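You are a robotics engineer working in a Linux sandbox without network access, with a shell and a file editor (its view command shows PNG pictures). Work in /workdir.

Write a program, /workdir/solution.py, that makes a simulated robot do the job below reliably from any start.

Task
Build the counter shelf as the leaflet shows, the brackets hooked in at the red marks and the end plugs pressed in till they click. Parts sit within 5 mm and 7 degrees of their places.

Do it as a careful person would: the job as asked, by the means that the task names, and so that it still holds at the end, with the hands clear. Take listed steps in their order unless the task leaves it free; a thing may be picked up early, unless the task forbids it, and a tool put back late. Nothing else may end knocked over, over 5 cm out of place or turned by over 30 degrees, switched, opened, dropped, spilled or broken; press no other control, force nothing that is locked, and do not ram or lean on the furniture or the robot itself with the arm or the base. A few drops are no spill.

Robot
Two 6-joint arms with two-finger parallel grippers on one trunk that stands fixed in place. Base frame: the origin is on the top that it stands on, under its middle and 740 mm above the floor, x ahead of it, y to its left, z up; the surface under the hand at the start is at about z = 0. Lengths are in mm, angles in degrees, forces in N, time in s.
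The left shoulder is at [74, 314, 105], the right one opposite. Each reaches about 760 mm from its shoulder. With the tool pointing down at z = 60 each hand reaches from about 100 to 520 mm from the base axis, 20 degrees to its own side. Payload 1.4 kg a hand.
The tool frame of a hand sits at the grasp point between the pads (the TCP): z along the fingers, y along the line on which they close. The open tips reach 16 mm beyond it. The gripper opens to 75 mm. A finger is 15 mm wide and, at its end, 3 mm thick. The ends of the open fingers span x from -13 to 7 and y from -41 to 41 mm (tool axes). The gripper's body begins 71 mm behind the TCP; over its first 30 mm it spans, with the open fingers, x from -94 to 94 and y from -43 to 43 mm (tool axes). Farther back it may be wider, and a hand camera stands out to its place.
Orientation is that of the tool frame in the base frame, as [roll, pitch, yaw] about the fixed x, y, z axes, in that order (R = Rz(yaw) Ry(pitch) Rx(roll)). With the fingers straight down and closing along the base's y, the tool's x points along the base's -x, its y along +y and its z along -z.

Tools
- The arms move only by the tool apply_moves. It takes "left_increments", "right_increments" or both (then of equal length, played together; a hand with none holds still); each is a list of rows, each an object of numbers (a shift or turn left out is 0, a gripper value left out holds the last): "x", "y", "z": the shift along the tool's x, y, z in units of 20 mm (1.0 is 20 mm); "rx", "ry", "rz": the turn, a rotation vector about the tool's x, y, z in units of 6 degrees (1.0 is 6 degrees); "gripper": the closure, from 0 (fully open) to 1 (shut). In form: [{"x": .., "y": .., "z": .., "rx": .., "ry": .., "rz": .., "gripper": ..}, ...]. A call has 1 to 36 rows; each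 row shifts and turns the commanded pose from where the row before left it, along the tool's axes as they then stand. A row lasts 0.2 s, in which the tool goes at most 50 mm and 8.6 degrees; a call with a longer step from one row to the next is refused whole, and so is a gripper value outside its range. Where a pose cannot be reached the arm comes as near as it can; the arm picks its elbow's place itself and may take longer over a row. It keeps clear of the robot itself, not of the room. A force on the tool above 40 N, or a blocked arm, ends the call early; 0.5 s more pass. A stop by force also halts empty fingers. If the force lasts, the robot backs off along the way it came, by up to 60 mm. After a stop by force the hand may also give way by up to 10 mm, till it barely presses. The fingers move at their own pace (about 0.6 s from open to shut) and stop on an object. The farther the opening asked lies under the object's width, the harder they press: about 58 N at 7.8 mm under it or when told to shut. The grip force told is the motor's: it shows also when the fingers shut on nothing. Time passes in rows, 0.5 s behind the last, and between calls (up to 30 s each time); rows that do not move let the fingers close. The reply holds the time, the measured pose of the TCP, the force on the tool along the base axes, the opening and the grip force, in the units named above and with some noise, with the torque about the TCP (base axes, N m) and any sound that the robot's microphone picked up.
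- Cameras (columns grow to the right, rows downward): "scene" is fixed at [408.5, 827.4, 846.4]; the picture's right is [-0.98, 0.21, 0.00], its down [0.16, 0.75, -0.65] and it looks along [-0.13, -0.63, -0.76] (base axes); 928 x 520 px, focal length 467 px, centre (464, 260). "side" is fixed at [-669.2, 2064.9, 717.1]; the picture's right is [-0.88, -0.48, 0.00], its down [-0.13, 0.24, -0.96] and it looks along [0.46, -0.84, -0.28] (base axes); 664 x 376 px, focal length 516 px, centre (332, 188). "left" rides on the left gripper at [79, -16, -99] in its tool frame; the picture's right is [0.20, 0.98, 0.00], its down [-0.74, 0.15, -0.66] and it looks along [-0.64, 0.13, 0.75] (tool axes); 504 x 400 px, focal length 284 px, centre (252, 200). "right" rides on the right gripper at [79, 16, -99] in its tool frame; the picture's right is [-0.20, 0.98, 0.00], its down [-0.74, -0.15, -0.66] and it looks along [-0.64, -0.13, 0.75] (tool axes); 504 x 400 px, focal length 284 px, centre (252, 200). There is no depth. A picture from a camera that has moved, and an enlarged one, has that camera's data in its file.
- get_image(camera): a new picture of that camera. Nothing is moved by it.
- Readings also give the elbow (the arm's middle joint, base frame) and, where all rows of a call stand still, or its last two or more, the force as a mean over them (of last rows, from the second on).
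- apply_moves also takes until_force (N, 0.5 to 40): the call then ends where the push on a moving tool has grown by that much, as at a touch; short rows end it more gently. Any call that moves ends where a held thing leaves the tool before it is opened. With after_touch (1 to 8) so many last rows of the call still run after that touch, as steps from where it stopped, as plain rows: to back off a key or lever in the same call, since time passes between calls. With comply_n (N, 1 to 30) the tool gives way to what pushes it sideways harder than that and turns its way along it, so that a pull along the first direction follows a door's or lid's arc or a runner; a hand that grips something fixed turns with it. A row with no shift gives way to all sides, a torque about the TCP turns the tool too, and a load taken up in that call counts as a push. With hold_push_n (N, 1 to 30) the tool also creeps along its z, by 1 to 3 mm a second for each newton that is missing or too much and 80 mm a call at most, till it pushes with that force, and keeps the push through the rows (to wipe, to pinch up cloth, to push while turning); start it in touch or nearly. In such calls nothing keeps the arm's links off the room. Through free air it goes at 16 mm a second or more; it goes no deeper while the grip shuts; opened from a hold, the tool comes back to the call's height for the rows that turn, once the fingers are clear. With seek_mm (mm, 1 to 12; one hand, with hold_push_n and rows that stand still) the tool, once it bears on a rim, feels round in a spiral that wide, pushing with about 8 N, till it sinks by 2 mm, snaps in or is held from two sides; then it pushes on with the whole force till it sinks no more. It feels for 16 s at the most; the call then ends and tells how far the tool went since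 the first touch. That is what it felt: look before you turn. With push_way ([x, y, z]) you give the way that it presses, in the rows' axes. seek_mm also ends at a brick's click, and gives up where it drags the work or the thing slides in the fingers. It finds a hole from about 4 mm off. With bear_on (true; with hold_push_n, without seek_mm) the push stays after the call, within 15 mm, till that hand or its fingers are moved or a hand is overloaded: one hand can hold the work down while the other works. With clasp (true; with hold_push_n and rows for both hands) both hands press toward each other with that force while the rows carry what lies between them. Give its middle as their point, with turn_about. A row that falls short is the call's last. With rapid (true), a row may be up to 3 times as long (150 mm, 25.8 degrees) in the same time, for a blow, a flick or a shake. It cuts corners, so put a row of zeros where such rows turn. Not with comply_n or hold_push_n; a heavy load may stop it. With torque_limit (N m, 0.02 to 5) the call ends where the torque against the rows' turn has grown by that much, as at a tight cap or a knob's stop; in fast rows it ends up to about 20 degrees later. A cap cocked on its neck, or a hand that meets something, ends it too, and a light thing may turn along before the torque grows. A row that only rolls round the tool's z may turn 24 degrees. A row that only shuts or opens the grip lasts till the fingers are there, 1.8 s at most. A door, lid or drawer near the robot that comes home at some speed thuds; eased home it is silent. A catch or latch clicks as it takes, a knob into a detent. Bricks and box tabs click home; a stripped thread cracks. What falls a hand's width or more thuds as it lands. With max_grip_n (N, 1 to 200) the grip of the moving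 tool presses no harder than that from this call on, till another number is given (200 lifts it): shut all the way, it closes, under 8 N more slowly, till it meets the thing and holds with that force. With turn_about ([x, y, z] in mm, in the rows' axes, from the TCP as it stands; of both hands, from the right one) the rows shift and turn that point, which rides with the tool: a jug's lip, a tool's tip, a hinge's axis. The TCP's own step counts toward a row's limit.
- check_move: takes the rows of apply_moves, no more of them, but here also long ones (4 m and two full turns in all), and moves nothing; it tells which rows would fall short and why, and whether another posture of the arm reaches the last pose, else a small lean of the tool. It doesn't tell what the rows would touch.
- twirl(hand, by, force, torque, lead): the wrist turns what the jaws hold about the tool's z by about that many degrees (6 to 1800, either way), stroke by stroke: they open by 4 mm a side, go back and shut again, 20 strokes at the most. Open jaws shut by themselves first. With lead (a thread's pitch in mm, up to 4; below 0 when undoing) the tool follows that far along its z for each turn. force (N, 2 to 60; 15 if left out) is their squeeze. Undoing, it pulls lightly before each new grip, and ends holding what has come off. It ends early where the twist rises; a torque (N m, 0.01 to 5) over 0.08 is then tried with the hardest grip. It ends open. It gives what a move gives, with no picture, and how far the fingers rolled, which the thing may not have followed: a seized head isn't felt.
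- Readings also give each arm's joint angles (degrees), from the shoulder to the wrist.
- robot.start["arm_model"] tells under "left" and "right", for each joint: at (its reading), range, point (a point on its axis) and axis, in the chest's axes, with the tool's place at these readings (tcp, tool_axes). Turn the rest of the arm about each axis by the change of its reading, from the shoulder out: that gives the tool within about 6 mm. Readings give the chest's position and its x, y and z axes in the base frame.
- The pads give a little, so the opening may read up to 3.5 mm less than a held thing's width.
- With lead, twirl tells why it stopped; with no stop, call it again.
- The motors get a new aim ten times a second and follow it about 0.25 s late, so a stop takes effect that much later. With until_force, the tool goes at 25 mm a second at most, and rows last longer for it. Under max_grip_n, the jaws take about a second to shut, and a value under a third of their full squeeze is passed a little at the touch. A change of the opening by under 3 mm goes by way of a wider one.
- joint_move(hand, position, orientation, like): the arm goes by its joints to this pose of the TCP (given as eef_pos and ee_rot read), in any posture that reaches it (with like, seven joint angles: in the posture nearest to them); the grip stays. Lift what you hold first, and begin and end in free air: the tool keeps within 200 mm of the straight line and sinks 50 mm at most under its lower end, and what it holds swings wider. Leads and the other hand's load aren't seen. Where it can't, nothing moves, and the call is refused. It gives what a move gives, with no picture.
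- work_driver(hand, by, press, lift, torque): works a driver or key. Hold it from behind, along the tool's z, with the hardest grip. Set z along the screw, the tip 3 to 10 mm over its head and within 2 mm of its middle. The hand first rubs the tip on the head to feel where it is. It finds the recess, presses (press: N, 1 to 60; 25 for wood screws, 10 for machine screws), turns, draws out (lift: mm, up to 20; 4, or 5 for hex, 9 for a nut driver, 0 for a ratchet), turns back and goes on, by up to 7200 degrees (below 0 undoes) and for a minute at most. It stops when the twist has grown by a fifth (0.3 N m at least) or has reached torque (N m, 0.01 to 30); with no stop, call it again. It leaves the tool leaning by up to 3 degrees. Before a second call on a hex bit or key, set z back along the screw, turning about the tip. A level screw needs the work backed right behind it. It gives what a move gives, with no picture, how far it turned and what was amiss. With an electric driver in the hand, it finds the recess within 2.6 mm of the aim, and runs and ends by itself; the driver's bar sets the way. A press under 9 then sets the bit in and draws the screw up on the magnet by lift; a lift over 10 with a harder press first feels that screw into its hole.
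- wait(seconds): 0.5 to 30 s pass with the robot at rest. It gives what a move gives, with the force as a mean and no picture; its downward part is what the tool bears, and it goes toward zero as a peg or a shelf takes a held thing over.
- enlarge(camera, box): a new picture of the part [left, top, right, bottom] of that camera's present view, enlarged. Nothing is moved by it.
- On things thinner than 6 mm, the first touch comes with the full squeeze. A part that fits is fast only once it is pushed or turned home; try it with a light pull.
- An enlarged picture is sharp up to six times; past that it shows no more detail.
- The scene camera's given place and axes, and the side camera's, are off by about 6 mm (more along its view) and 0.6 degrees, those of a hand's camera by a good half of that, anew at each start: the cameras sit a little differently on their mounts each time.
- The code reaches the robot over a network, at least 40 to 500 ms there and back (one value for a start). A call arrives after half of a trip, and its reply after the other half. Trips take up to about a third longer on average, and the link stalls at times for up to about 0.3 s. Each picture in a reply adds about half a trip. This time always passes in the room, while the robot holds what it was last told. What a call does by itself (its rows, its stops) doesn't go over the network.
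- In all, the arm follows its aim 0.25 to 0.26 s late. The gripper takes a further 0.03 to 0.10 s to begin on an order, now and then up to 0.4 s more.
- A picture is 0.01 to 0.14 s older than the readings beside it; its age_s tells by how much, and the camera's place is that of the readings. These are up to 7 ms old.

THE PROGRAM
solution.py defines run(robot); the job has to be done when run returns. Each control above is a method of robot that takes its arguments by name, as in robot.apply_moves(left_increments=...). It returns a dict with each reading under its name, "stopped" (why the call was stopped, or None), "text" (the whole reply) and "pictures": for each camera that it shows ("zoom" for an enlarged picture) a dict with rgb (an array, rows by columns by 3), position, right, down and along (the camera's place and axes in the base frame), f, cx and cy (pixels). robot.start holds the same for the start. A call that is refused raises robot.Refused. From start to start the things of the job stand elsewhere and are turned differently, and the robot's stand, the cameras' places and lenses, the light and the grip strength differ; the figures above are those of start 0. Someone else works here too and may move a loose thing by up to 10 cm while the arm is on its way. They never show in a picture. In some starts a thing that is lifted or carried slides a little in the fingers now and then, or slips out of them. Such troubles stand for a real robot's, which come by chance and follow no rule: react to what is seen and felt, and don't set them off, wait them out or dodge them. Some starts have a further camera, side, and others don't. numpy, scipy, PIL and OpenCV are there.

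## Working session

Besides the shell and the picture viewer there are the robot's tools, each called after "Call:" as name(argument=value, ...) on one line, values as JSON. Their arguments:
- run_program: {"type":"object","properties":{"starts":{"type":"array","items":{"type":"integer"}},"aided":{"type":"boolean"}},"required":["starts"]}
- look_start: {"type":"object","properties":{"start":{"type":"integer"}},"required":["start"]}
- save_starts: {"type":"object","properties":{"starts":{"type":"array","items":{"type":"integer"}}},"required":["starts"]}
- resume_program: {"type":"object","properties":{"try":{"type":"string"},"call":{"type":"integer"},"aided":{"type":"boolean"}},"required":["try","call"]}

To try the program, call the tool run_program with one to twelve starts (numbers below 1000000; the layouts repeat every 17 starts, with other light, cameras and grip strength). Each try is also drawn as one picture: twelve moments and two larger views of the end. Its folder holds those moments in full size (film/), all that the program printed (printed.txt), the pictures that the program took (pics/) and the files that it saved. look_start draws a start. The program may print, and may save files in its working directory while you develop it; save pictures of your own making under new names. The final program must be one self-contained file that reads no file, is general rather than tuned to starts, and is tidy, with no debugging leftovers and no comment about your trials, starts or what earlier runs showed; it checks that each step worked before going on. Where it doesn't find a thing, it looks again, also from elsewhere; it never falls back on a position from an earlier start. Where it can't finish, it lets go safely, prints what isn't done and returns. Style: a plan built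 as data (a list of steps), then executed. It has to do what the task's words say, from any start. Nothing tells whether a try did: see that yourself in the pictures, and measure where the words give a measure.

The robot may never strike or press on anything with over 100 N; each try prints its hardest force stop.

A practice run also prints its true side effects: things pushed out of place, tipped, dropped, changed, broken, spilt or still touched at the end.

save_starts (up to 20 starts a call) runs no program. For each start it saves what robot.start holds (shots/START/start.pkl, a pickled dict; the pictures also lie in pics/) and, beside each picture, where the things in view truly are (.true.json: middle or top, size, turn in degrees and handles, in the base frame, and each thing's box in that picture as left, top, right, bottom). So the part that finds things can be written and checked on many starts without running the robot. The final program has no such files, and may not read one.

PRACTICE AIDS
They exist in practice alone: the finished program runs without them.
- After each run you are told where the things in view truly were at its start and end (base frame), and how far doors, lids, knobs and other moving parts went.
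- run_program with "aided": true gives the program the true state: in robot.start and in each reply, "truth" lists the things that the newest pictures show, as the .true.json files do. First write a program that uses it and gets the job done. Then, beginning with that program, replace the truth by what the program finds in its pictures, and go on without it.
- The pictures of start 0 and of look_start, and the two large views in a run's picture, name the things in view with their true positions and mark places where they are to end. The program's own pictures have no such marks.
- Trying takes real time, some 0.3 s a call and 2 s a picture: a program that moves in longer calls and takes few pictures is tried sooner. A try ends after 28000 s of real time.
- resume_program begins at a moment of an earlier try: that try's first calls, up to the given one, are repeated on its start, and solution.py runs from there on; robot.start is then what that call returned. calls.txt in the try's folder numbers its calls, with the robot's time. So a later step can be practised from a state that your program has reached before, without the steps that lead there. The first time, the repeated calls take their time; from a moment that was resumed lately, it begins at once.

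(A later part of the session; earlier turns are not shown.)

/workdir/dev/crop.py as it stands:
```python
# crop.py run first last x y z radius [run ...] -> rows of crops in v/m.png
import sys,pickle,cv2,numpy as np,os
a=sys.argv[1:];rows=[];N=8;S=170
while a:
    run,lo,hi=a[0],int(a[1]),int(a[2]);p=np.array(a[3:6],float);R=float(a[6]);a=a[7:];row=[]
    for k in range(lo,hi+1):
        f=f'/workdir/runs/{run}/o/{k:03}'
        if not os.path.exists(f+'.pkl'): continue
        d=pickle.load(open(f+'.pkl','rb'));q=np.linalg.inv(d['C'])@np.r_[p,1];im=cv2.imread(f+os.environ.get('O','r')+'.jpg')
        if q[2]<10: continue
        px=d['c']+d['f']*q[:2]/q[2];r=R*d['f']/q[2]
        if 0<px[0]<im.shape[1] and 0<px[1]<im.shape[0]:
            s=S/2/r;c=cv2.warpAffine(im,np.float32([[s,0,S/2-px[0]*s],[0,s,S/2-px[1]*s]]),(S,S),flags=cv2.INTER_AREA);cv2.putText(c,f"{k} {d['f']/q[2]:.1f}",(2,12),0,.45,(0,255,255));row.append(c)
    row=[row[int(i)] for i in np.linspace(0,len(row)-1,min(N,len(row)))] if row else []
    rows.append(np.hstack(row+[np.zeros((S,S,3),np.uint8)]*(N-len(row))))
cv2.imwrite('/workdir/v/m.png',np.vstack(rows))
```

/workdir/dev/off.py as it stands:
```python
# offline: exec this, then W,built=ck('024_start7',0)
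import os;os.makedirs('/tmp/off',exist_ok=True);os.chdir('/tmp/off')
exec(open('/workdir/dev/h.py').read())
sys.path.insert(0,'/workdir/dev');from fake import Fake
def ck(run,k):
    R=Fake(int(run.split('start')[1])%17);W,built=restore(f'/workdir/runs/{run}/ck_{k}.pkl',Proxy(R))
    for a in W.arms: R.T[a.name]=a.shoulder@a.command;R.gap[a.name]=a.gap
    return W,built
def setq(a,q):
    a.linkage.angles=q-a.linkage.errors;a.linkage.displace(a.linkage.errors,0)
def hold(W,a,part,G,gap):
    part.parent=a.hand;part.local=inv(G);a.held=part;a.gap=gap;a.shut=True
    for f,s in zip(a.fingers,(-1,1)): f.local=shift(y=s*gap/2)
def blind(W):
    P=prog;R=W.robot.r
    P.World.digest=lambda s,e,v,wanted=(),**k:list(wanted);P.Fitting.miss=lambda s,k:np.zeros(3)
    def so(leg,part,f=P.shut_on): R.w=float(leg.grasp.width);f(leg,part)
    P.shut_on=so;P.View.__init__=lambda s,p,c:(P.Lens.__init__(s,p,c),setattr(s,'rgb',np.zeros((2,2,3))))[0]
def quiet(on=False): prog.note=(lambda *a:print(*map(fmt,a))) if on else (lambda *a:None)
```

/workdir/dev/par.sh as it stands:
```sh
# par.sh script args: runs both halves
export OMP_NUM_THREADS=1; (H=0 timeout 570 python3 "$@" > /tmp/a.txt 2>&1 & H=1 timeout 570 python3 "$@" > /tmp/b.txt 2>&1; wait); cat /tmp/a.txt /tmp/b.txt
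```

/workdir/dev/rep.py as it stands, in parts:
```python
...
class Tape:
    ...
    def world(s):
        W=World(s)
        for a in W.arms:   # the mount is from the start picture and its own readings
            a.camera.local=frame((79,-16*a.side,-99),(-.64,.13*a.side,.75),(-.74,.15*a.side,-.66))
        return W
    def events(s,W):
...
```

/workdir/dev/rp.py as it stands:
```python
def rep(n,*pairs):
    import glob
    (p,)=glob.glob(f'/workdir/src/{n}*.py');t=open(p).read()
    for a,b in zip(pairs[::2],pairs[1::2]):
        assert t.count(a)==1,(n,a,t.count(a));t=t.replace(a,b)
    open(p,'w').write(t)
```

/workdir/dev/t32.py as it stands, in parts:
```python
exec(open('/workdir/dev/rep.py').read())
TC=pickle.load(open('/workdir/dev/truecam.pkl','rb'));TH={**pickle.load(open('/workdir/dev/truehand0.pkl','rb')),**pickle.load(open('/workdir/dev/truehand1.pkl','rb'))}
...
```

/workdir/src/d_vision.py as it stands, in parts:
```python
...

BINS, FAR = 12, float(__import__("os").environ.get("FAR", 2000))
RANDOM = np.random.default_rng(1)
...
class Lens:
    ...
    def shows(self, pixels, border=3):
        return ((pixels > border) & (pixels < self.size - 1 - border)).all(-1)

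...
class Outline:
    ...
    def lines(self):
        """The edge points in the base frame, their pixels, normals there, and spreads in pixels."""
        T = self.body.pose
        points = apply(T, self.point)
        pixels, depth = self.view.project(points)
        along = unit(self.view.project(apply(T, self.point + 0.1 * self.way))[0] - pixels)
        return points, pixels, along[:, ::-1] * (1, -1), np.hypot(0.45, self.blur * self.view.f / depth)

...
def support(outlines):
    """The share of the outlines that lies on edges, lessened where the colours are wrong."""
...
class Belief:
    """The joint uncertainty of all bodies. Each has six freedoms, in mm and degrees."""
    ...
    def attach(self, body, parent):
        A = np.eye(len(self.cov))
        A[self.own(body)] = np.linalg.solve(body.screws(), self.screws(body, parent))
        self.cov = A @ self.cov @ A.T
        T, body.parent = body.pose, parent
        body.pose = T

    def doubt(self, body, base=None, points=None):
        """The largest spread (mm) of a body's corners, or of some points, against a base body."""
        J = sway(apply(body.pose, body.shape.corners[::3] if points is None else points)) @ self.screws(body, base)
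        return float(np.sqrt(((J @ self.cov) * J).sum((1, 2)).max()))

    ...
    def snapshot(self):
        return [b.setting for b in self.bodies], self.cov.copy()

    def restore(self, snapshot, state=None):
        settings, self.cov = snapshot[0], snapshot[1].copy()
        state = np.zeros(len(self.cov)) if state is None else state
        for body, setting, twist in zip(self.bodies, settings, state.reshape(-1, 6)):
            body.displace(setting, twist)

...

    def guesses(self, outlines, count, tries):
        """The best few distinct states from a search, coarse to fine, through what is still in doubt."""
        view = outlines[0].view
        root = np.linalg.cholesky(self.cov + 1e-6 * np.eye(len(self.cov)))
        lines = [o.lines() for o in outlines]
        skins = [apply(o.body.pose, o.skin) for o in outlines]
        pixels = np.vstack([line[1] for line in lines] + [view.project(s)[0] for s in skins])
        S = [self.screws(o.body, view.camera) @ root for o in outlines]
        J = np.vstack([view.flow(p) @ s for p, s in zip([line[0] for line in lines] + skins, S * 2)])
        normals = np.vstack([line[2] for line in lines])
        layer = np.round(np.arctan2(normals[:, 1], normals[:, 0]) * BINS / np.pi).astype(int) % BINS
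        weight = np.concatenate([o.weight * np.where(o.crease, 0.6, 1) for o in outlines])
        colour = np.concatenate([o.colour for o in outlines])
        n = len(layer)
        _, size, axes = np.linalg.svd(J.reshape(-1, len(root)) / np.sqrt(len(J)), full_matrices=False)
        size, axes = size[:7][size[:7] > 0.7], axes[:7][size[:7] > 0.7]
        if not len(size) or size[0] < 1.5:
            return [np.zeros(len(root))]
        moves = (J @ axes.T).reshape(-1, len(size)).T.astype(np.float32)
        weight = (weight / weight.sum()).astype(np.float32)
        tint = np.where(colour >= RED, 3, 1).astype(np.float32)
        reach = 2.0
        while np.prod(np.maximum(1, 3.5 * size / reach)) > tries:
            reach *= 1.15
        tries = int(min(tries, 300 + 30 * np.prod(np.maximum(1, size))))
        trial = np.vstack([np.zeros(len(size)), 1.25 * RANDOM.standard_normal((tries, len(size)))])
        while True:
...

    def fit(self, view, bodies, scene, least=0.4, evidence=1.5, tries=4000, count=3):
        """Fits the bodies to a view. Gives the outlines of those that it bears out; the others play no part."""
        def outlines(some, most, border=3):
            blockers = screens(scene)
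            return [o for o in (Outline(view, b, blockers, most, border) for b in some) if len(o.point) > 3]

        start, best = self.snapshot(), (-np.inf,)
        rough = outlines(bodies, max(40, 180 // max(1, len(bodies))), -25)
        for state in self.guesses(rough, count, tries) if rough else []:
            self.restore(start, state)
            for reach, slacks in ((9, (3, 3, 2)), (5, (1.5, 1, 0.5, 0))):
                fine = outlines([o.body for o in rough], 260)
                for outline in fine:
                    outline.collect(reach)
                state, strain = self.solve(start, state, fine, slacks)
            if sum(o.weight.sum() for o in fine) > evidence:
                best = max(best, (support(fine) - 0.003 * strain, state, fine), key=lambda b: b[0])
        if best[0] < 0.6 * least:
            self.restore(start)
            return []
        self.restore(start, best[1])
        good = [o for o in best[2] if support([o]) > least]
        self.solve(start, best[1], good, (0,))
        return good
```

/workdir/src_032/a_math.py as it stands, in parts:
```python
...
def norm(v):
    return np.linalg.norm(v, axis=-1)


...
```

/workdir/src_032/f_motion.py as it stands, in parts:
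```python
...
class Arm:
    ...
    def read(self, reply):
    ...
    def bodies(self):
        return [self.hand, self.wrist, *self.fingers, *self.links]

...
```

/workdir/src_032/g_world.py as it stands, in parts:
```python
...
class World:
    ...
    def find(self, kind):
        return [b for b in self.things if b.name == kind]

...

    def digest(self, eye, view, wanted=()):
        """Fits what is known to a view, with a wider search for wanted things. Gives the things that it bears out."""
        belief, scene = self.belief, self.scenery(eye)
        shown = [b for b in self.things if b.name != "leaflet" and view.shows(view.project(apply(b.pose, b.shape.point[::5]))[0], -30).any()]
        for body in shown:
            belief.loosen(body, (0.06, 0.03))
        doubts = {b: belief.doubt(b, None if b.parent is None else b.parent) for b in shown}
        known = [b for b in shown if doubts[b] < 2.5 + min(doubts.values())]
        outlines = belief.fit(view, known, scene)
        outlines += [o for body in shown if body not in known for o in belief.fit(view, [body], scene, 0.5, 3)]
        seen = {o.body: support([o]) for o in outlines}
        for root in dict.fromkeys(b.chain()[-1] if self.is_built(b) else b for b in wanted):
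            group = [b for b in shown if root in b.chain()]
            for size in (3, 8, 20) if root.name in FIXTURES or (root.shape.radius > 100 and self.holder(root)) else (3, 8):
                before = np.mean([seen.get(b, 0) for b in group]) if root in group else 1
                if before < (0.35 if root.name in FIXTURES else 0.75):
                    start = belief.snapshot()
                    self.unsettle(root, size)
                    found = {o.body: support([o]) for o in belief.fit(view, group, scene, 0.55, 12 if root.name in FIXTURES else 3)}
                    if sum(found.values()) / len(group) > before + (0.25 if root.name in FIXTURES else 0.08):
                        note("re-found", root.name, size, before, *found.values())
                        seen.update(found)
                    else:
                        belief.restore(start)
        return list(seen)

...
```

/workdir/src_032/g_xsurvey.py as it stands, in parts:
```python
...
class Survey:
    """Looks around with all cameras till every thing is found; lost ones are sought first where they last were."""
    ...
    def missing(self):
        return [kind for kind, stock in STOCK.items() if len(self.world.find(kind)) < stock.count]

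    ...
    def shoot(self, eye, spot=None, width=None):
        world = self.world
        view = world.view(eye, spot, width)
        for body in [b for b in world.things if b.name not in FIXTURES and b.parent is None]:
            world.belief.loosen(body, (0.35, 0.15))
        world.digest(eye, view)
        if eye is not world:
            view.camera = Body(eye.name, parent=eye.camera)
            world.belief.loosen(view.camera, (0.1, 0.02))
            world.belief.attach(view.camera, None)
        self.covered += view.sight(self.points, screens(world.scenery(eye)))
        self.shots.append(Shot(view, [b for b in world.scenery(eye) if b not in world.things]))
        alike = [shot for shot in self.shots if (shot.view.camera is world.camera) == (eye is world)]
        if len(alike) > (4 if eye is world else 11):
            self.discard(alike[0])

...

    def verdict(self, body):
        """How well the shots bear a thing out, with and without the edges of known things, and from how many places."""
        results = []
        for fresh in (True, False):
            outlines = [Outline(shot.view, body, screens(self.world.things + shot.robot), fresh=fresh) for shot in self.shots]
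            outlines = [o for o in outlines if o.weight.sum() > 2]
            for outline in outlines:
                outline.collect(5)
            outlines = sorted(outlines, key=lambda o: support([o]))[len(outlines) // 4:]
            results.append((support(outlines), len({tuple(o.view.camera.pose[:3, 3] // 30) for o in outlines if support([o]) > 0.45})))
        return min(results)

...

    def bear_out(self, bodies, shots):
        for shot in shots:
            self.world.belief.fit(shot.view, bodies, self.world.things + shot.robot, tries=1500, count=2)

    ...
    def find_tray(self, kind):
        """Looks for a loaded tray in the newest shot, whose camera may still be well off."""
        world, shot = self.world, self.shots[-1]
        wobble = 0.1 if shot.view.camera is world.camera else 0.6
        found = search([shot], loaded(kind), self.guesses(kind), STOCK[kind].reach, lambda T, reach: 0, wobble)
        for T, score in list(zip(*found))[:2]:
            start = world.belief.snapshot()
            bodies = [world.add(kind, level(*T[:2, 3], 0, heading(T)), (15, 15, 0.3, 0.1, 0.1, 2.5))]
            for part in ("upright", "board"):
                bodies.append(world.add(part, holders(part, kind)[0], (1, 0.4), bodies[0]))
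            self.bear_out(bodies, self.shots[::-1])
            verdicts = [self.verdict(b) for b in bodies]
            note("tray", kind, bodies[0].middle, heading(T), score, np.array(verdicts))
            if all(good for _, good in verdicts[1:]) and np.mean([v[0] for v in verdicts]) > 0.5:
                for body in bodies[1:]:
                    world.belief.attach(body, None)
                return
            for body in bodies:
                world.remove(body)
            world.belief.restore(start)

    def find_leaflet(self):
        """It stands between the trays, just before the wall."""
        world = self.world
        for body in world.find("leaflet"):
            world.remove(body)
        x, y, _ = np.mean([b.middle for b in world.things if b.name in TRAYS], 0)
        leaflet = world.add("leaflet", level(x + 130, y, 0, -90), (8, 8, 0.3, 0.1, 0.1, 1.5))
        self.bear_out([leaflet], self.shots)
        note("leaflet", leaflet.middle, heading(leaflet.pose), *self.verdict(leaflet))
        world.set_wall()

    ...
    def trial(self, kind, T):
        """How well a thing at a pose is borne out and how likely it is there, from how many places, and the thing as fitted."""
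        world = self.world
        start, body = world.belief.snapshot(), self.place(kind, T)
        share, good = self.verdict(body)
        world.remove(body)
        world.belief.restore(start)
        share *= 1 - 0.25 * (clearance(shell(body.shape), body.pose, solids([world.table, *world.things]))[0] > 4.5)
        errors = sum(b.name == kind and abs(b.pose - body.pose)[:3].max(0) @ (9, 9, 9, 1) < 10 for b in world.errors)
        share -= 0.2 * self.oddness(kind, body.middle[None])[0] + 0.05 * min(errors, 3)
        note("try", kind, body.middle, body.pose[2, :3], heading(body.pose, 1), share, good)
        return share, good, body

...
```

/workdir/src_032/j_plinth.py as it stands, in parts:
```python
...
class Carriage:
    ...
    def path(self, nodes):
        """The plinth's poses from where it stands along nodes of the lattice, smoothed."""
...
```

View /workdir/v/m.png

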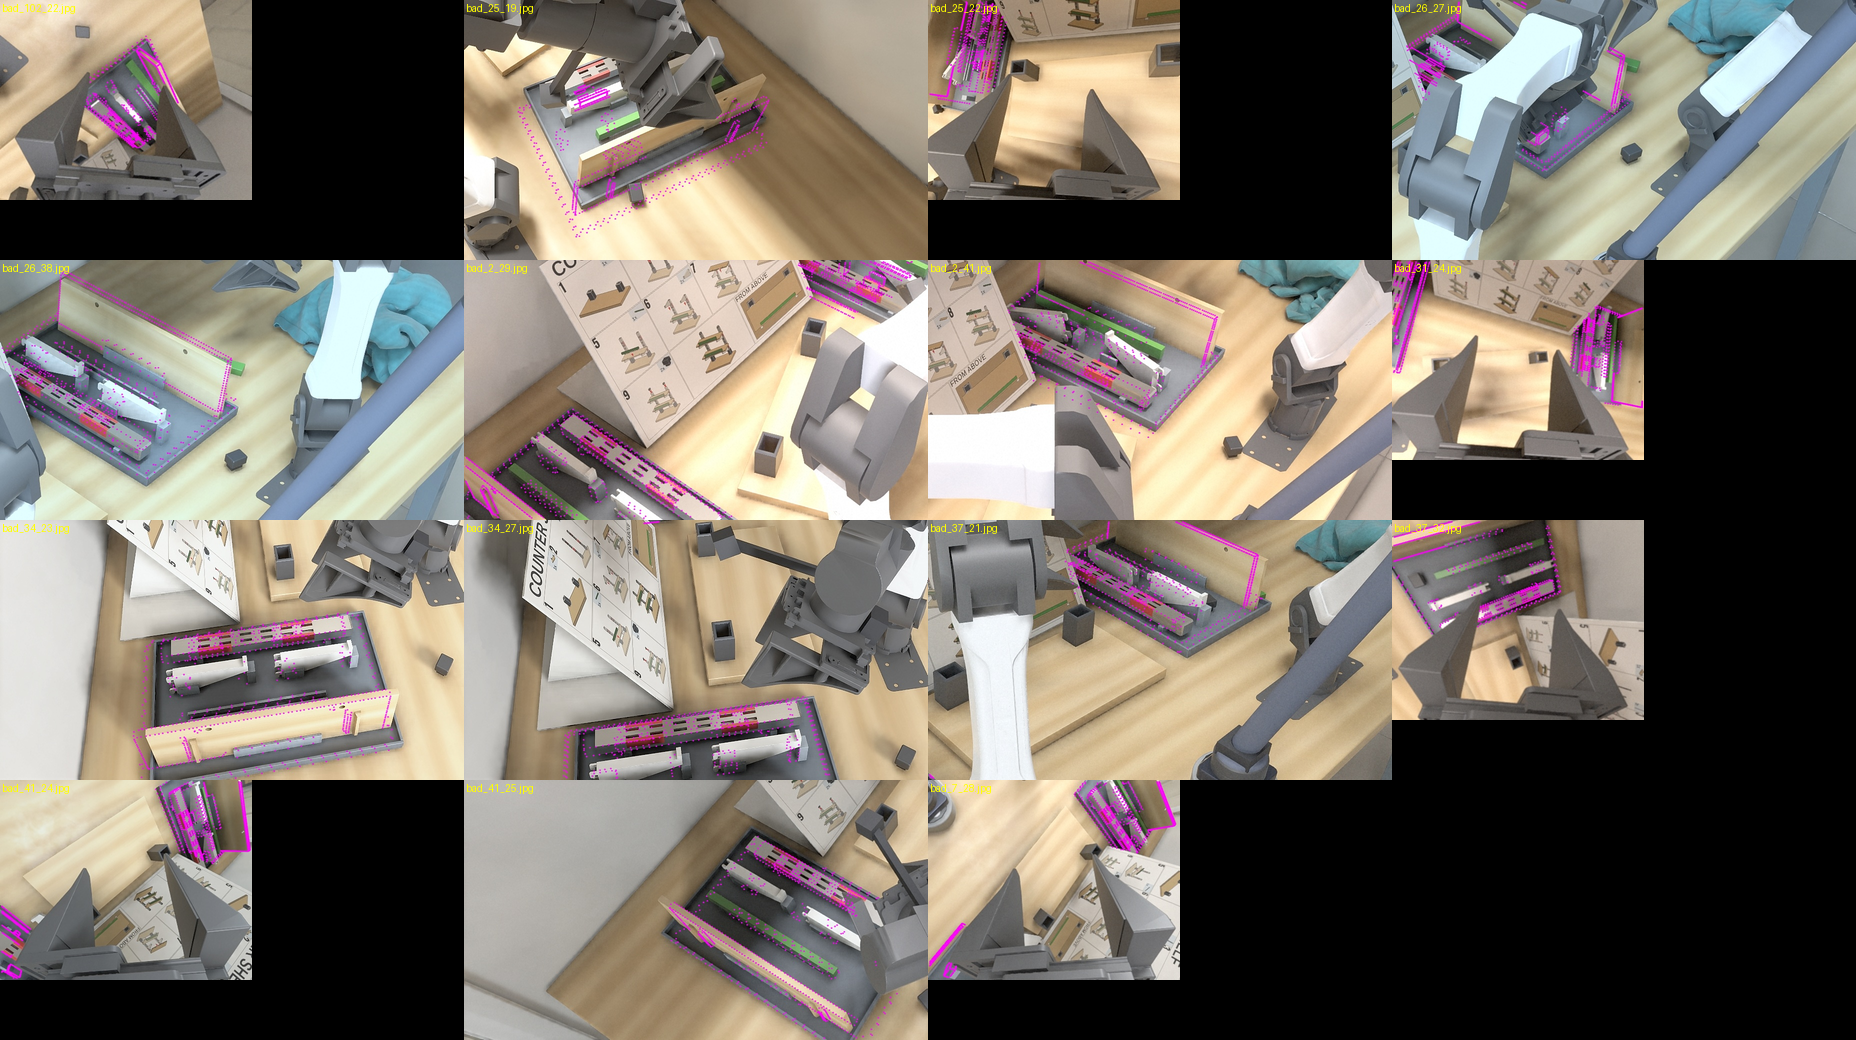

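```bash
cd /workdir; export OMP_NUM_THREADS=1; FAR=2000 V=1 timeout 560 python3 dev/t32.py 34 26 2 25 2>&1 | awk '{c++; if($1~/^0/)c=0; if(c<9)print}'
```

```text
   15 scene   -> +r r1.9(7.5) | rig6
   18 left   -> +l l0.6(6.0) | rig13 lef7
   19 scene  r2.1(5.9) -> r5u8b8 r2.0(4.8) | rig13 lef8
   22 right  r16.8(28.2) -> r5u8b8 r1.0(3.9) | rig6 lef8
   23 scene  l14.2(7.5) -> l5u6b4 l12.7(3.6) | rig5 lef6
   26 right  r3.1(8.2) -> r6u8b6 r1.3(4.2) | rig5 lef6
   27 scene  l12.8(3.2) -> r4u6 l12.8(3.2) | rig5 lef6
   30 left  l3.7(8.4) -> l6u8b7 l0.6(4.0) | rig6 lef4
026_start34 s2 l1 s2 r1 s13 r1 s13 l1 l0 l0 s13 l1 s13 l1 | rig7 lef4 bad 4 6s
   17 scene   -> +l l0.9(4.7) | lef5
   20 right   -> +r r1.0(4.5) | lef2 rig10
   21 scene  l0.8(3.9) -> l6u9b7 l1.0(3.3) | lef2 rig10
   24 left  r5.9(62.7) -> r5u7b8 r0.4(4.0) | lef4 rig8
   25 scene  l1.0(3.6) -> l6u8b8 l1.0(3.3) | lef4 rig8
   28 right  r4.6(7.3) -> r6u8b9 r1.4(3.2) | lef5 rig6
   29 scene  r13.2(8.7) l1.4(3.2) -> l4u9b7 r13.3(8.6) l1.5(2.9) | lef5 rig5
   33 left  r3.8(14.2) -> r6u5b8 r1.3(4.2) | lef5 rig6
031_start2 s1 r1 s1 l0 s1 r1 s13 l1 l0 l1 s1 s14 l3 l0 | lef2 rig8 bad 2 5s
   15 scene   -> +l l0.3(6.5) | lef17
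   18 left   -> +r r1.0(4.2) | lef30 rig14
   19 scene  r37.9(9.9) ->  r37.9(9.9) | lef30 rig14
   22 left  l30.8(11.0) ->  l30.8(11.0) | lef30 rig14
   23 scene  l0.9(6.0) -> l6u6b7 l0.8(5.2) | lef30 rig15
   26 left  r1.9(6.8) -> r8u8 r0.7(2.7) | lef29 rig14
   27 scene  r38.4(9.3) ->  r38.4(9.3) | lef29 rig14
   31 left  l27.2(20.1) -> l5u8b8 l2.9(3.9) | lef14 rig19
032_start25 s0 l1 s38 l31 s1 l1 s38 l3 r1 l0 s0 s1 r2 l6 | lef15 rig14 bad 4 6s
   15 scene   ->   | 
   18 left   -> +r r0.3(4.1) | rig12
   19 scene   -> +l l0.5(4.8) | rig10 lef18
   22 right  r16.5(26.4) -> r6u6b10 r1.3(3.6) | rig5 lef16
   23 scene  l0.5(4.8) -> l5u8b5 l0.5(4.3) | rig5 lef16
   26 right  r3.2(6.6) -> r7u9b9 r0.9(3.1) | rig4 lef16
   27 scene  r13.3(8.0) ->  r13.3(8.0) | rig4 lef16
   30 right  r2.7(5.7) -> r6u8b8 r0.8(2.7) | rig4 lef16
032_start26 s0 l0 s1 r1 s0 r1 s13 r1 r1 l1 s0 s12 l3 l1 | rig3 lef8 bad 2 8s
TOTAL 12 4
```

```bash
cd /workdir; python3 - <<'EOF'
import sys;sys.path.insert(0,'dev')
from rp import rep
rep('d_','''    def guesses(self, outlines, count, tries):
        """The best few distinct states from a search, coarse to fine, through what is still in doubt."""
        view = outlines[0].view
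        root = np.linalg.cholesky(self.cov + 1e-6 * np.eye(len(self.cov)))
''','''    def guesses(self, outlines, count, tries, wide):
        """The best few distinct states from a search, coarse to fine, through what is still in doubt.

        A wide search goes farther, and isn't made where so little shows that it would fit anywhere.
        """
        view = outlines[0].view
        root = np.linalg.cholesky(self.cov + 1e-6 * np.eye(len(self.cov))) * (1 + wide * ENV("WD", 1))
''','''        moves = (J @ axes.T)''','''        if wide and weight[view.shows(pixels[:n])].sum() < ENV("C", 3) * np.log(np.maximum(1, size / 3)).sum():
            return []
        moves = (J @ axes.T)''','tries=4000, count=3):','tries=4000, count=3, wide=False):',
'self.guesses(rough, count, tries) if','self.guesses(rough, count + 3 * wide, tries * (1 + 2 * wide), wide) if',
'support(fine) - 0.003 * strain','support(fine) - 0.003 * strain / (1 + 3 * wide)',
'''BINS, FAR = 12, float(__import__("os").environ.get("FAR", 2000))''','''ENV = lambda k, v: float(__import__("os").environ.get(k, v))
BINS, FAR = 12, ENV("FAR", 2000)''')
rep('g_w','def digest(self, eye, view, wanted=()):','def digest(self, eye, view, wanted=(), wide=False):','belief.fit(view, known, scene)','belief.fit(view, known, scene, wide=wide)','belief.fit(view, [body], scene, 0.5, 3)','belief.fit(view, [body], scene, 0.5, 3, wide=wide and not outlines)')
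rep('g_x','world.digest(eye, view)','world.digest(eye, view, wide=True)','''    def bear_out(self, bodies, shots):
        for shot in shots:
            self.world.belief.fit(shot.view, bodies, self.world.things + shot.robot, tries=1500, count=2)''','''    def bear_out(self, bodies, shots, wide=False):
        for shot in shots:
            self.world.belief.fit(shot.view, bodies, self.world.things + shot.robot, tries=1500, count=2, wide=wide)''',
'''            self.bear_out(bodies, self.shots[::-1])
            verdicts = [self.verdict(b) for b in bodies]
''','''            self.bear_out(bodies, [shot])
            verdicts = [self.verdict(b, [shot]) for b in bodies]
''','''                for body in bodies[1:]:
                    world.belief.attach(body, None)''','''                self.bear_out(bodies, self.shots[-2::-1], wide=True)
                for body in bodies[1:]:
                    world.belief.attach(body, None)''','def verdict(self, body):','def verdict(self, body, shots):','fresh=fresh) for shot in self.shots]','fresh=fresh) for shot in shots]','*self.verdict(leaflet)','*self.verdict(leaflet, self.shots)','share, good = self.verdict(body)','share, good = self.verdict(body, self.shots)')
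EOF
rm -f v/bad_*; I=1 FAR=2000 bash dev/par.sh dev/t32.py | grep -v "bad 0"; FAR=4000 bash dev/par.sh dev/t32.py | grep -v "bad 0"
```

```text
026_start34 s2 l1 s2 r1 s11 r1 s11 l1 l0 l0 s11 l1 s11 l1 | rig7 lef3 bad 4 8s
026_start37 s1 l1 s16 l1 s1 r1 s1 l17 l1 l0 s15 r1 r3 s15 | lef3 rig4 bad 4 7s
030_start102 s1 r1 s1 l4 s1 r1 s1 l1 s1 l1 l0 | lef2 rig2 bad 1 7s
030_start116 s1 l1 s1 r0 s10 l1 s1 r1 l1 s1 l1 s1 s10 r1 | lef8 rig4 bad 2 8s
031_start2 s1 r1 s1 l0 s1 r2 s13 l1 l0 l1 s1 s14 l3 l0 | lef2 rig8 bad 2 8s
031_start7 s1 l1 s0 r2 s8 r12 s1 r1 r0 s1 r1 s1 s7 l1 | rig2 lef4 bad 3 8s
032_start25 s0 l1 s38 l31 s1 l1 s38 l4 r1 l0 s0 s1 r1 l8 | lef14 rig13 bad 4 7s
TOTAL 20 7
026_start41 s0 l1 s0 r16 s18 l0 s1 r1 r1 r1 s1 r1 r1 r0 | rig2 lef4 bad 2 7s
030_start110 s1 l1 s1 r4 s1 l1 s1 l5 r1 r1 s1 | rig5 lef4 bad 2 7s
031_start0 s0 l3 s2 r2 s4 l2 s5 l1 | lef2 rig3 bad 2 7s
031_start6 s1 r1 s0 r2 s0 r1 s8 l1 l1 s1 l0 s1 s8 r0 | lef7 rig4 bad 2 8s
032_start19 s0 l1 s0 l1 s7 l6 s0 r0 r1 r1 s0 s7 r0 r1 | rig4 lef3 bad 3 7s
032_start21 s1 r1 s1 l1 s26 r1 s1 r1 l3 s1 l1 s1 r16 l1 | lef12 rig8 bad 2 7s
032_start26 s0 l0 s0 r1 s0 r1 s13 r1 r1 l1 s1 s12 l3 l1 | rig3 lef8 bad 2 9s
TOTAL 15 7
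026_start34 s2 l1 s2 r1 s12 r1 s12 l1 l0 l0 s12 l1 s12 l0 | rig7 lef4 bad 4 7s
026_start37 s0 l1 s16 l1 s1 r1 s1 l20 l1 l0 s15 r1 r3 s15 | lef3 rig4 bad 4 7s
030_start106 s1 l1 s0 r5 s0 l1 s0 r1 l1 l1 s0 l1 l0 s0 | rig1 lef1 bad 1 8s
031_start2 s1 r1 s1 l0 s1 r1 s17 l1 l1 l1 s1 s18 l2 l0 | lef3 rig8 bad 2 7s
031_start7 s1 l1 s1 r2 s8 r5 s1 r1 r0 s1 r1 s0 s7 l2 | rig1 lef5 bad 3 8s
032_start20 s1 l1 s1 r2 s1 l0 s21 r1 l1 s1 l1 s1 s1 l2 | lef3 rig11 bad 1 8s
032_start25 s0 l1 s42 l20 s1 l0 s41 l5 r1 l0 s0 s1 r1 l8 | lef18 rig12 bad 5 7s
TOTAL 20 7
026_start41 s0 l1 s0 r11 s18 l1 s1 r1 r0 r0 s0 r1 r0 r0 | rig2 lef4 bad 2 7s
030_start110 s1 l2 s1 r5 s1 l2 s1 l5 r1 r1 s1 | rig6 lef4 bad 2 6s
031_start0 s0 l1 s2 r1 s20 l2 s20 l1 | lef16 rig3 bad 2 7s
031_start6 s1 r1 s1 r1 s1 r1 s6 l1 l1 s1 l0 s1 s4 r0 | lef2 rig6 bad 2 8s
032_start26 s0 l0 s0 r1 s0 r1 s14 r1 r1 l1 s0 s13 l4 l4 | rig3 lef9 bad 2 9s
TOTAL 10 5
```

```bash
cd /workdir; cat > dev/t36.py <<'EOF'
exec(open('/workdir/dev/rep.py').read())
for run,stop in (('026_start34',23),('032_start26',38),('031_start2',41),('032_start25',19)):
    tp=Tape(run,14);W=tp.world();S=Survey(W);quiet()
    for n,eye in tp.events(W):
        if n==stop: break
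        S.shoot(eye)
        for kind in TRAYS:
            if kind in S.missing(): S.find_tray(kind)
        if not W.find('leaflet') and not set(TRAYS)&set(S.missing()): S.find_leaflet()
    f0=Belief.fit;g0=Belief.guesses;s0=Belief.solve
    def f(s,v,b,*a,**k):
        print(' fit',[x.name for x in b]);o=f0(s,v,b,*a,**k);print('  ->',[(x.body.name,round(support([x]),2)) for x in o]);return o
    def g(s,o,*a):
        r=g0(s,o,*a);st=s.snapshot();m=o[0].lines()[1].mean(0);d=[]
        for x in r: s.restore(st,x);d.append((o[0].lines()[1].mean(0)-m).round(0))
        s.restore(st);print('  guesses',[(x.body.name,len(x.point),round(x.weight.sum())) for x in o],*d);return r
    Belief.fit=f;Belief.guesses=g;print(run);S.shoot(eye);Belief.fit=f0;Belief.guesses=g0
    for b in W.things: 
        t=min([t for t in tp.truth if t.name==b.name] or [b],key=lambda t:norm(t.middle-b.middle));print('   ',b.name,fmt(b.middle-t.middle),fmt(W.belief.doubt(b)),end='')
    print()
EOF
export OMP_NUM_THREADS=1; python3 dev/t36.py
```

```text
026_start34
 fit ['left tray', 'upright', 'board']
  guesses [('left tray', 60, 50), ('upright', 60, 60), ('board', 60, 48)] [4. 5.] [10.  5.] [14.  2.] [-4.  4.] [9. 4.] [3. 2.]
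  -> [('left tray', 0.49), ('upright', 0.62), ('board', 0.49)]
    right tray [-2.2 4.7 -0.6] 4.83    upright [-1.7 5.3 -0.0] 4.49    board [0.4 4.3 -1.7] 4.96    left tray [4.7 -0.1 -0.5] 4.34    upright [6.4 0.6 -0.6] 4.24    board [2.7 -0.3 -0.5] 4.42    leaflet [0.0 0.0 0.0] 4.17
032_start26
 fit ['right tray', 'upright', 'board']
  guesses [('right tray', 60, 48), ('upright', 60, 60), ('board', 60, 37)] [-3.  2.] [-1.  4.] [-3.  1.] [-1.  0.] [-3.  1.] [-4.  2.]
  -> [('right tray', 0.38)]
    right tray [2.0 0.2 -0.6] 3.96    upright [1.3 0.2 1.1] 4.18    board [0.5 0.4 -0.0] 4.32    left tray [-1.4 6.4 -0.4] 3.89    upright [-1.6 6.4 -0.7] 3.85    board [-1.6 5.7 -1.7] 4.10    leaflet [0.0 0.0 0.0] 3.71
031_start2
 fit ['right tray', 'upright', 'board']
  guesses [('right tray', 60, 49), ('upright', 60, 60), ('board', 60, 31)] [  3. -12.] [ 6. -8.] [ -3. -10.] [ 3. -2.] [ 5. -2.] [ 1. -7.]
  -> []
    left tray [-1.3 -2.2 -0.4] 3.93    upright [-1.1 -2.3 1.0] 3.90    board [-1.0 -3.0 -1.8] 4.11    right tray [3.1 7.7 -0.6] 4.15    upright [2.1 8.3 1.9] 4.34    board [3.9 8.0 -0.7] 4.57    leaflet [3.2 -5.3 -0.5] 3.80
032_start25
 fit ['right tray', 'upright', 'board']
  guesses [('right tray', 60, 52), ('upright', 60, 26), ('board', 60, 46)] [  2. -27.] [  5. -27.] [ 12. -23.] [ -3. -25.] [  2. -17.] [  9. -20.]
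  -> []
    left tray [16.0 24.4 -0.4] 7.64    upright [16.1 24.2 -0.1] 7.21    board [15.7 23.9 0.7] 7.75    right tray [-12.1 -8.3 -0.5] 6.52    upright [-12.2 -8.1 0.1] 6.05    board [-11.7 -8.7 0.3] 6.57    leaflet [-8.4 -9.4 -0.6] 6.34
```

```bash
cd /workdir; python3 - <<'EOF'
import sys;sys.path.insert(0,'dev')
from rp import rep
rep('g_x','''        """It stands between the trays, just before the wall."""''','''        """It stands between the trays, just before the wall. Its print is too easily taken for edges to tell about the cameras."""''','''        self.bear_out([leaflet], self.shots)
''','''        start = world.belief.snapshot()
        self.bear_out([leaflet], self.shots)
        fitted = leaflet.pose
        world.belief.restore(start)
        leaflet.pose = fitted
''')
EOF
rm -f v/bad_*; I=1 FAR=2000 bash dev/par.sh dev/t32.py | grep -v "bad 0"; FAR=4000 bash dev/par.sh dev/t32.py | grep -v "bad 0"
```

```text
026_start37 s0 l1 s0 l1 s1 r1 s1 l5 l1 l1 s0 r1 r3 s0 | lef3 rig1 bad 1 7s
030_start102 s1 r0 s1 l10 s1 r1 s1 l2 s1 l2 l0 | lef5 rig4 bad 1 7s
TOTAL 2 2
026_start36 s1 r1 s10 l1 s1 r1 s1 l1 l1 l1 s4 r1 s4 r1 | lef1 rig2 bad 1 8s
026_start41 s0 l1 s0 r32 s1 l0 s1 r2 r1 r1 s1 r1 r1 r1 | rig4 lef4 bad 1 7s
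030_start110 s1 l2 s1 r25 s1 l2 s1 l11 r1 r1 s1 | rig4 lef4 bad 2 7s
031_start6 s1 r1 s0 r2 s1 r1 s5 l1 l1 s1 l0 s1 s5 r0 | lef7 rig5 bad 2 9s
TOTAL 6 4
026_start37 s0 l1 s1 l1 s1 r1 s1 l6 l1 l0 s1 r1 r3 s1 | lef2 rig1 bad 1 7s
TOTAL 1 1
026_start41 s0 l1 s0 r32 s0 l0 s1 r5 r3 r3 s1 r2 r1 r1 | rig4 lef5 bad 2 7s
030_start110 s1 l2 s1 r29 s1 l2 s1 l12 r1 r1 s1 | rig4 lef5 bad 2 7s
031_start6 s1 r1 s1 r2 s1 r1 s5 l1 l1 s1 l0 s1 s4 r0 | lef3 rig5 bad 2 8s
032_start26 s0 l1 s0 r2 s0 r1 s1 r1 r1 l1 s0 s1 l5 l4 | rig3 lef2 bad 1 9s
TOTAL 7 4
```

```bash
cd /workdir; export OMP_NUM_THREADS=1; FAR=3000 V=1 timeout 560 python3 dev/t32.py 41 110 2>&1 | awk '{c++; if($1~/^0/)c=0; if(c<9)print}'; for e in "FAR=3000 C=5" "FAR=3000 C=5 WD=0.5" "FAR=100000 C=5 WD=0.5"; do echo $e; env $e bash dev/par.sh dev/t32.py | grep -v "bad 0"; done
```

```text
   17 scene   -> +r r0.3(5.4) | rig10
   20 left   -> +l l0.8(5.1) | rig10 lef10
   21 scene  r0.3(5.0) -> r6u8b9 r0.3(4.1) | rig10 lef10
   24 right  r9.2(46.9) l18.8(54.8) -> u7l6u8b8 r31.6(13.8) l0.7(4.3) | rig22 lef4
   25 scene  l24.4(11.6) -> l5u7b7 l1.8(2.9) | rig3 lef4
   29 left  l3.5(13.7) -> l5u5b9 l0.5(3.5) | rig2 lef4
   30 scene  r0.9(3.3) -> r6u5b8 r0.9(3.0) | rig2 lef4
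   33 right  r11.2(8.7) -> r4u8b9 r3.3(2.6) | rig2 lef4
026_start41 s0 l1 s0 r32 s2 l0 s1 r3 r2 r2 s1 r1 r1 r1 | rig3 lef4 bad 1 8s
   15 scene   -> +r r0.9(4.1) | rig10
   18 left   -> +l l2.2(4.3) | rig10 lef13
   19 scene  r0.9(3.6) -> r6u7b8 r0.9(3.0) | rig11 lef13
   22 right  r49.3(57.1) l24.8(55.4) -> l5u6b6 r26.2(16.9) l1.0(4.6) | rig11 lef15
   23 scene  r0.9(3.5) -> r5u8b8 r0.9(3.1) | rig10 lef15
   26 left  l12.0(12.0) -> l6u6b8 l2.1(3.2) | rig10 lef11
   27 scene  r0.9(3.1) -> r6u8b7 r0.9(2.8) | rig10 lef11
   31 left  r12.3(22.7) l6.0(13.1) -> l8u8b7r7 r11.9(8.4) l0.7(2.8) | rig6 lef6
030_start110 s1 l2 s1 r26 s1 l2 s1 l12 r1 r1 s1 | rig4 lef4 bad 2 7s
TOTAL 3 2
FAR=3000 C=5
026_start37 s0 l1 s1 l1 s1 r1 s1 l6 l1 l1 s1 r1 r3 s1 | lef2 rig1 bad 1 7s
030_start102 s1 r1 s1 l13 s1 r1 s1 l5 s1 l3 l0 | lef8 rig5 bad 2 6s
TOTAL 3 2
026_start41 s0 l1 s0 r32 s15 l1 s1 r3 r2 r2 s1 r1 r1 r1 | rig3 lef4 bad 2 8s
030_start110 s1 l2 s1 r27 s1 l2 s1 l12 r1 r1 s1 | rig4 lef5 bad 2 6s
032_start26 s0 l1 s0 r1 s0 r1 s1 r1 r1 l1 s0 s1 l4 l4 | rig3 lef1 bad 1 9s
TOTAL 5 3
FAR=3000 C=5 WD=0.5
026_start37 s0 l1 s1 l1 s1 r1 s1 l6 l2 l1 s1 r1 r3 s0 | lef3 rig1 bad 1 6s
030_start102 s1 r1 s1 l10 s1 r1 s1 l5 s1 l2 l0 | lef6 rig4 bad 2 5s
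TOTAL 3 2
026_start36 s1 r1 s12 l1 s1 r2 s1 l1 l2 l2 s7 r1 s7 r1 | lef3 rig2 bad 3 7s
030_start110 s1 l2 s1 r27 s1 l2 s1 l11 r1 r1 s1 | rig4 lef5 bad 2 6s
TOTAL 5 2
FAR=100000 C=5 WD=0.5
026_start37 s1 l1 s1 l1 s1 r1 s1 l10 l1 l1 s1 r1 r3 s1 | lef4 rig0 bad 1 6s
031_start7 s1 l1 s1 r2 s0 r4 s1 r1 r2 s1 r1 s0 s0 l3 | rig2 lef3 bad 1 7s
032_start31 s0 l0 s1 l3 s1 l1 s14 l1 l1 s7 r0 | rig3 lef1 bad 2 11s
TOTAL 4 3
026_start36 s1 r1 s9 l1 s1 r2 s1 l2 l3 l3 s2 r1 s2 r1 | lef3 rig1 bad 1 8s
030_start110 s1 l3 s1 r39 s1 l1 s1 l26 r1 r1 s1 | rig5 lef10 bad 2 6s
TOTAL 3 2
```

```bash
cd /workdir; python3 - <<'EOF'
import sys;sys.path.insert(0,'dev')
from rp import rep
rep('d_','''ENV = lambda k, v: float(__import__("os").environ.get(k, v))
BINS, FAR = 12, ENV("FAR", 2000)''','BINS, FAR = 12, 3000','wide * ENV("WD", 1)','wide','ENV("C", 3)','3')
rep('g_x','du, dv = (way[j] - p[j] / p[2] * way[2] for j in (0, 1))','du, dv = (way[j] - p[j] / np.maximum(p[2], 1) * way[2] for j in (0, 1))')
EOF
grep " pic" runs/032_start31/log.txt | awk '$1>140&&$1<515' | cut -c1-100 | awk 'NR%3==0' | head -30;  grep " pic" runs/032_start22/log.txt | awk '$1>760&&$1<1070' | cut -c1-30 | sed -n '1p;$p'
```

```text
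  149 c66   pic17 right 0.0s  MISS left tray MISS right tray MISS plinth
  157 c71   pic20 scene 0.2s rig0.6 upr0.8 boa0.7 pli0.6 rai0.9 bra0.8
  173 c78   pic23 right 0.5s rig0.5 upr0.8 boa0.8 pli0.7 rai0.9 bra0.7 bra0.9
  193 c85   pic26 left 0.4s lef0.6 upr0.6 boa0.8 rai1.0 bra0.7 bra0.7
  208 c90   pic29 scene 0.2s rig0.7 upr0.6 boa0.7 pli0.6 rai0.8 bra0.7 bra0.6
  233 c97   pic32 scene 0.2s rig0.7 upr0.8 boa0.7 pli0.5 rai0.9 bra0.7
  275 c104   pic35 left 0.7s lef0.5 upr0.6 boa0.7 rig0.7 upr0.7 pli0.5 rai0.6 bra0.6 bra0.7 plu0.6
  300 c109   pic38 scene 0.2s rig0.7 upr0.6 boa0.7 pli0.7 rai0.9 bra0.7 bra0.7
  351 c119   pic41 left 0.0s  MISS left tray MISS right tray MISS plinth
  360 c124   pic44 right 0.4s rig0.6 upr0.8 boa0.8 pli0.7 rai0.9 bra0.7 bra0.6
  373 c130   pic47 scene 0.2s lef0.7 upr0.8 boa0.7 pli0.8 rai0.9 bra0.8 bra0.8 plu0.9
  414 c145   pic50 right 0.4s rig0.6 upr0.7 boa0.7 pli0.7 rai0.8 bra0.6 bra0.7 MISS plug
  422 c151   pic53 right 0.0s  MISS left tray MISS right tray MISS plinth
  431 c156   pic56 scene 0.2s rig0.7 upr0.9 boa0.6 pli0.8 rai0.9 bra0.8 bra0.7
  452 c163   pic59 right 0.3s rig0.6 upr0.7 boa0.8 rai0.9 bra0.8 bra0.5
  466 c168   pic62 scene 0.2s rig0.7 upr0.8 boa0.7 pli1.0 rai0.9 bra0.7 bra0.7
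  510 c184   pic65 right 0.6s rig0.7 upr0.8 boa0.7 pli0.7 rai1.0 bra0.6 bra0.7 MISS plug
  768 c370   pic93 scene 0.4s 
 1041 c458   pic136 left 0.2s 
```

```bash
cd /workdir; python3 dev/crop.py 032_start31 17 40 425 -376 20 40  032_start31 41 66 425 -376 20 40 032_start22 93 115 316 466 21 40 032_start22 116 140 316 466 21 40 032_start25 1 30 264 -387 14 40 032_start20 1 30 246 387 20 40 032_start20 1 30 276 -335 20 40
```

```text
(no output)
```

View /workdir/v/m.png

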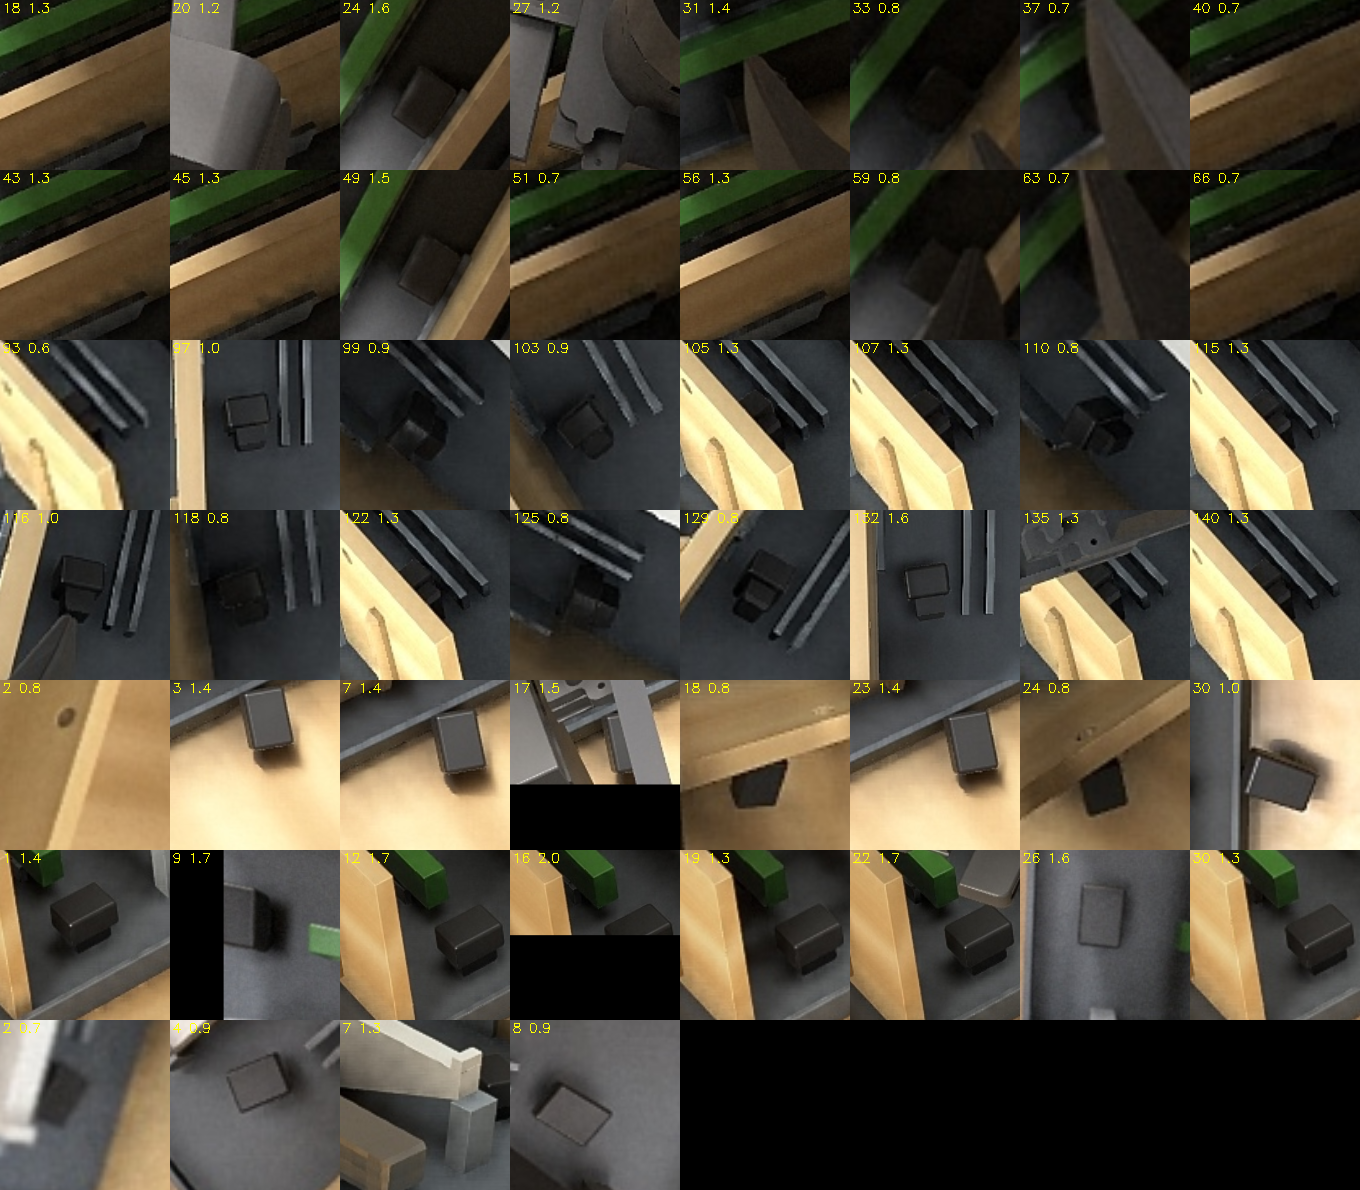

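```bash
cd /workdir; grep "try rail" runs/032_start23/log.txt | awk '$1>520&&$1<640' | awk '{c[$2]++; if(c[$2]<=3)print}' | cut -c1-100 | head -12; grep "try rail" runs/032_start21/log.txt | awk '$1>850&&$1<960' | awk '{c[$2]++; if(c[$2]<=2)print}' | cut -c1-100 | head -10; tail -1 runs/032_start21/truth.txt | cut -c1-10; grep -o '"front rail", \[[^]]*\], [-0-9.]*, [0-9]*' runs/032_start21/truth.txt | tail -3;  grep " pic" runs/032_start23/log.txt | awk '$1>520&&$1<640' | cut -c1-30 | sed -n '1p;$p'; grep " pic" runs/032_start21/log.txt | awk '$1>850&&$1<960' | cut -c1-30 | sed -n '1p;$p'
```

```text
  539 c271 try rail [288.3 -58.1 23.3] [-0.0 -0.0 1.0] 68.60 0.90 2
  539 c271 try rail [401.1 -296.4 23.4] [0.0 0.0 1.0] 90.27 -0.11 0
  546 c275 try rail [288.1 -58.1 23.3] [-0.0 -0.0 1.0] 68.65 0.91 3
  546 c275 try rail [401.1 -296.4 23.3] [0.0 0.0 1.0] 90.22 -0.11 0
  553 c279 try rail [288.2 -58.1 23.0] [-0.0 -0.0 1.0] 68.67 0.92 4
  553 c279 try rail [401.1 -296.4 23.2] [0.0 0.0 1.0] 90.28 -0.12 0
  568 c284 try rail [287.9 -58.0 23.0] [0.0 0.0 1.0] -111.34 0.94 5
  568 c284 try rail [209.3 -34.1 27.4] [-0.0 0.5 0.9] -111.02 0.53 2
  568 c284 try rail [401.2 -296.3 23.2] [0.0 0.0 1.0] 90.26 -0.12 0
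  587 c293 try rail [288.0 -58.0 23.0] [0.0 0.0 1.0] -111.29 0.95 6
  587 c293 try rail [229.0 -35.2 22.9] [0.0 0.0 1.0] -111.25 0.80 6
  587 c293 try rail [401.2 -296.4 23.3] [0.0 0.0 1.0] 90.27 -0.11 0
  869 c372 try rail [493.8 373.7 41.2] [-0.3 0.0 1.0] -97.23 0.51 1
  869 c372 try rail [394.5 519.2 23.2] [-0.0 -0.0 1.0] 90.14 0.00 0
  880 c379 try rail [493.5 376.8 50.4] [-0.3 0.1 1.0] -97.52 0.48 2
  880 c379 try rail [394.5 519.2 23.1] [-0.0 -0.0 1.0] 90.06 0.00 0
  890 c383 try rail [394.5 519.2 23.1] [-0.0 -0.0 1.0] 90.06 0.00 0
  898 c387 try rail [401.8 -231.4 22.6] [0.0 -0.0 1.0] 90.26 0.48 1
  898 c387 try rail [394.5 519.3 23.1] [-0.0 -0.0 1.0] 90.14 -0.00 0
  921 c395 try rail [394.6 519.3 23.2] [-0.0 0.0 1.0] 90.17 0.01 0
  928 c399 try rail [394.6 519.3 23.2] [-0.0 0.0 1.0] 90.19 0.01 0
  935 c403 try rail [394.6 519.4 23.0] [-0.0 0.0 1.0] 90.19 0.01 0
557 [["she
"front rail", [404.0, -211.0, 24.0], -1.0, 0
"front rail", [501.0, 386.0, 20.0], -13.0, 105
"front rail", [404.0, -211.0, 24.0], -1.0, 0
  526 c261   pic66 scene 0.3s 
  634 c310   pic90 right 0.4s 
  857 c362   pic109 scene 0.9s
  951 c411   pic133 left 0.2s 
```

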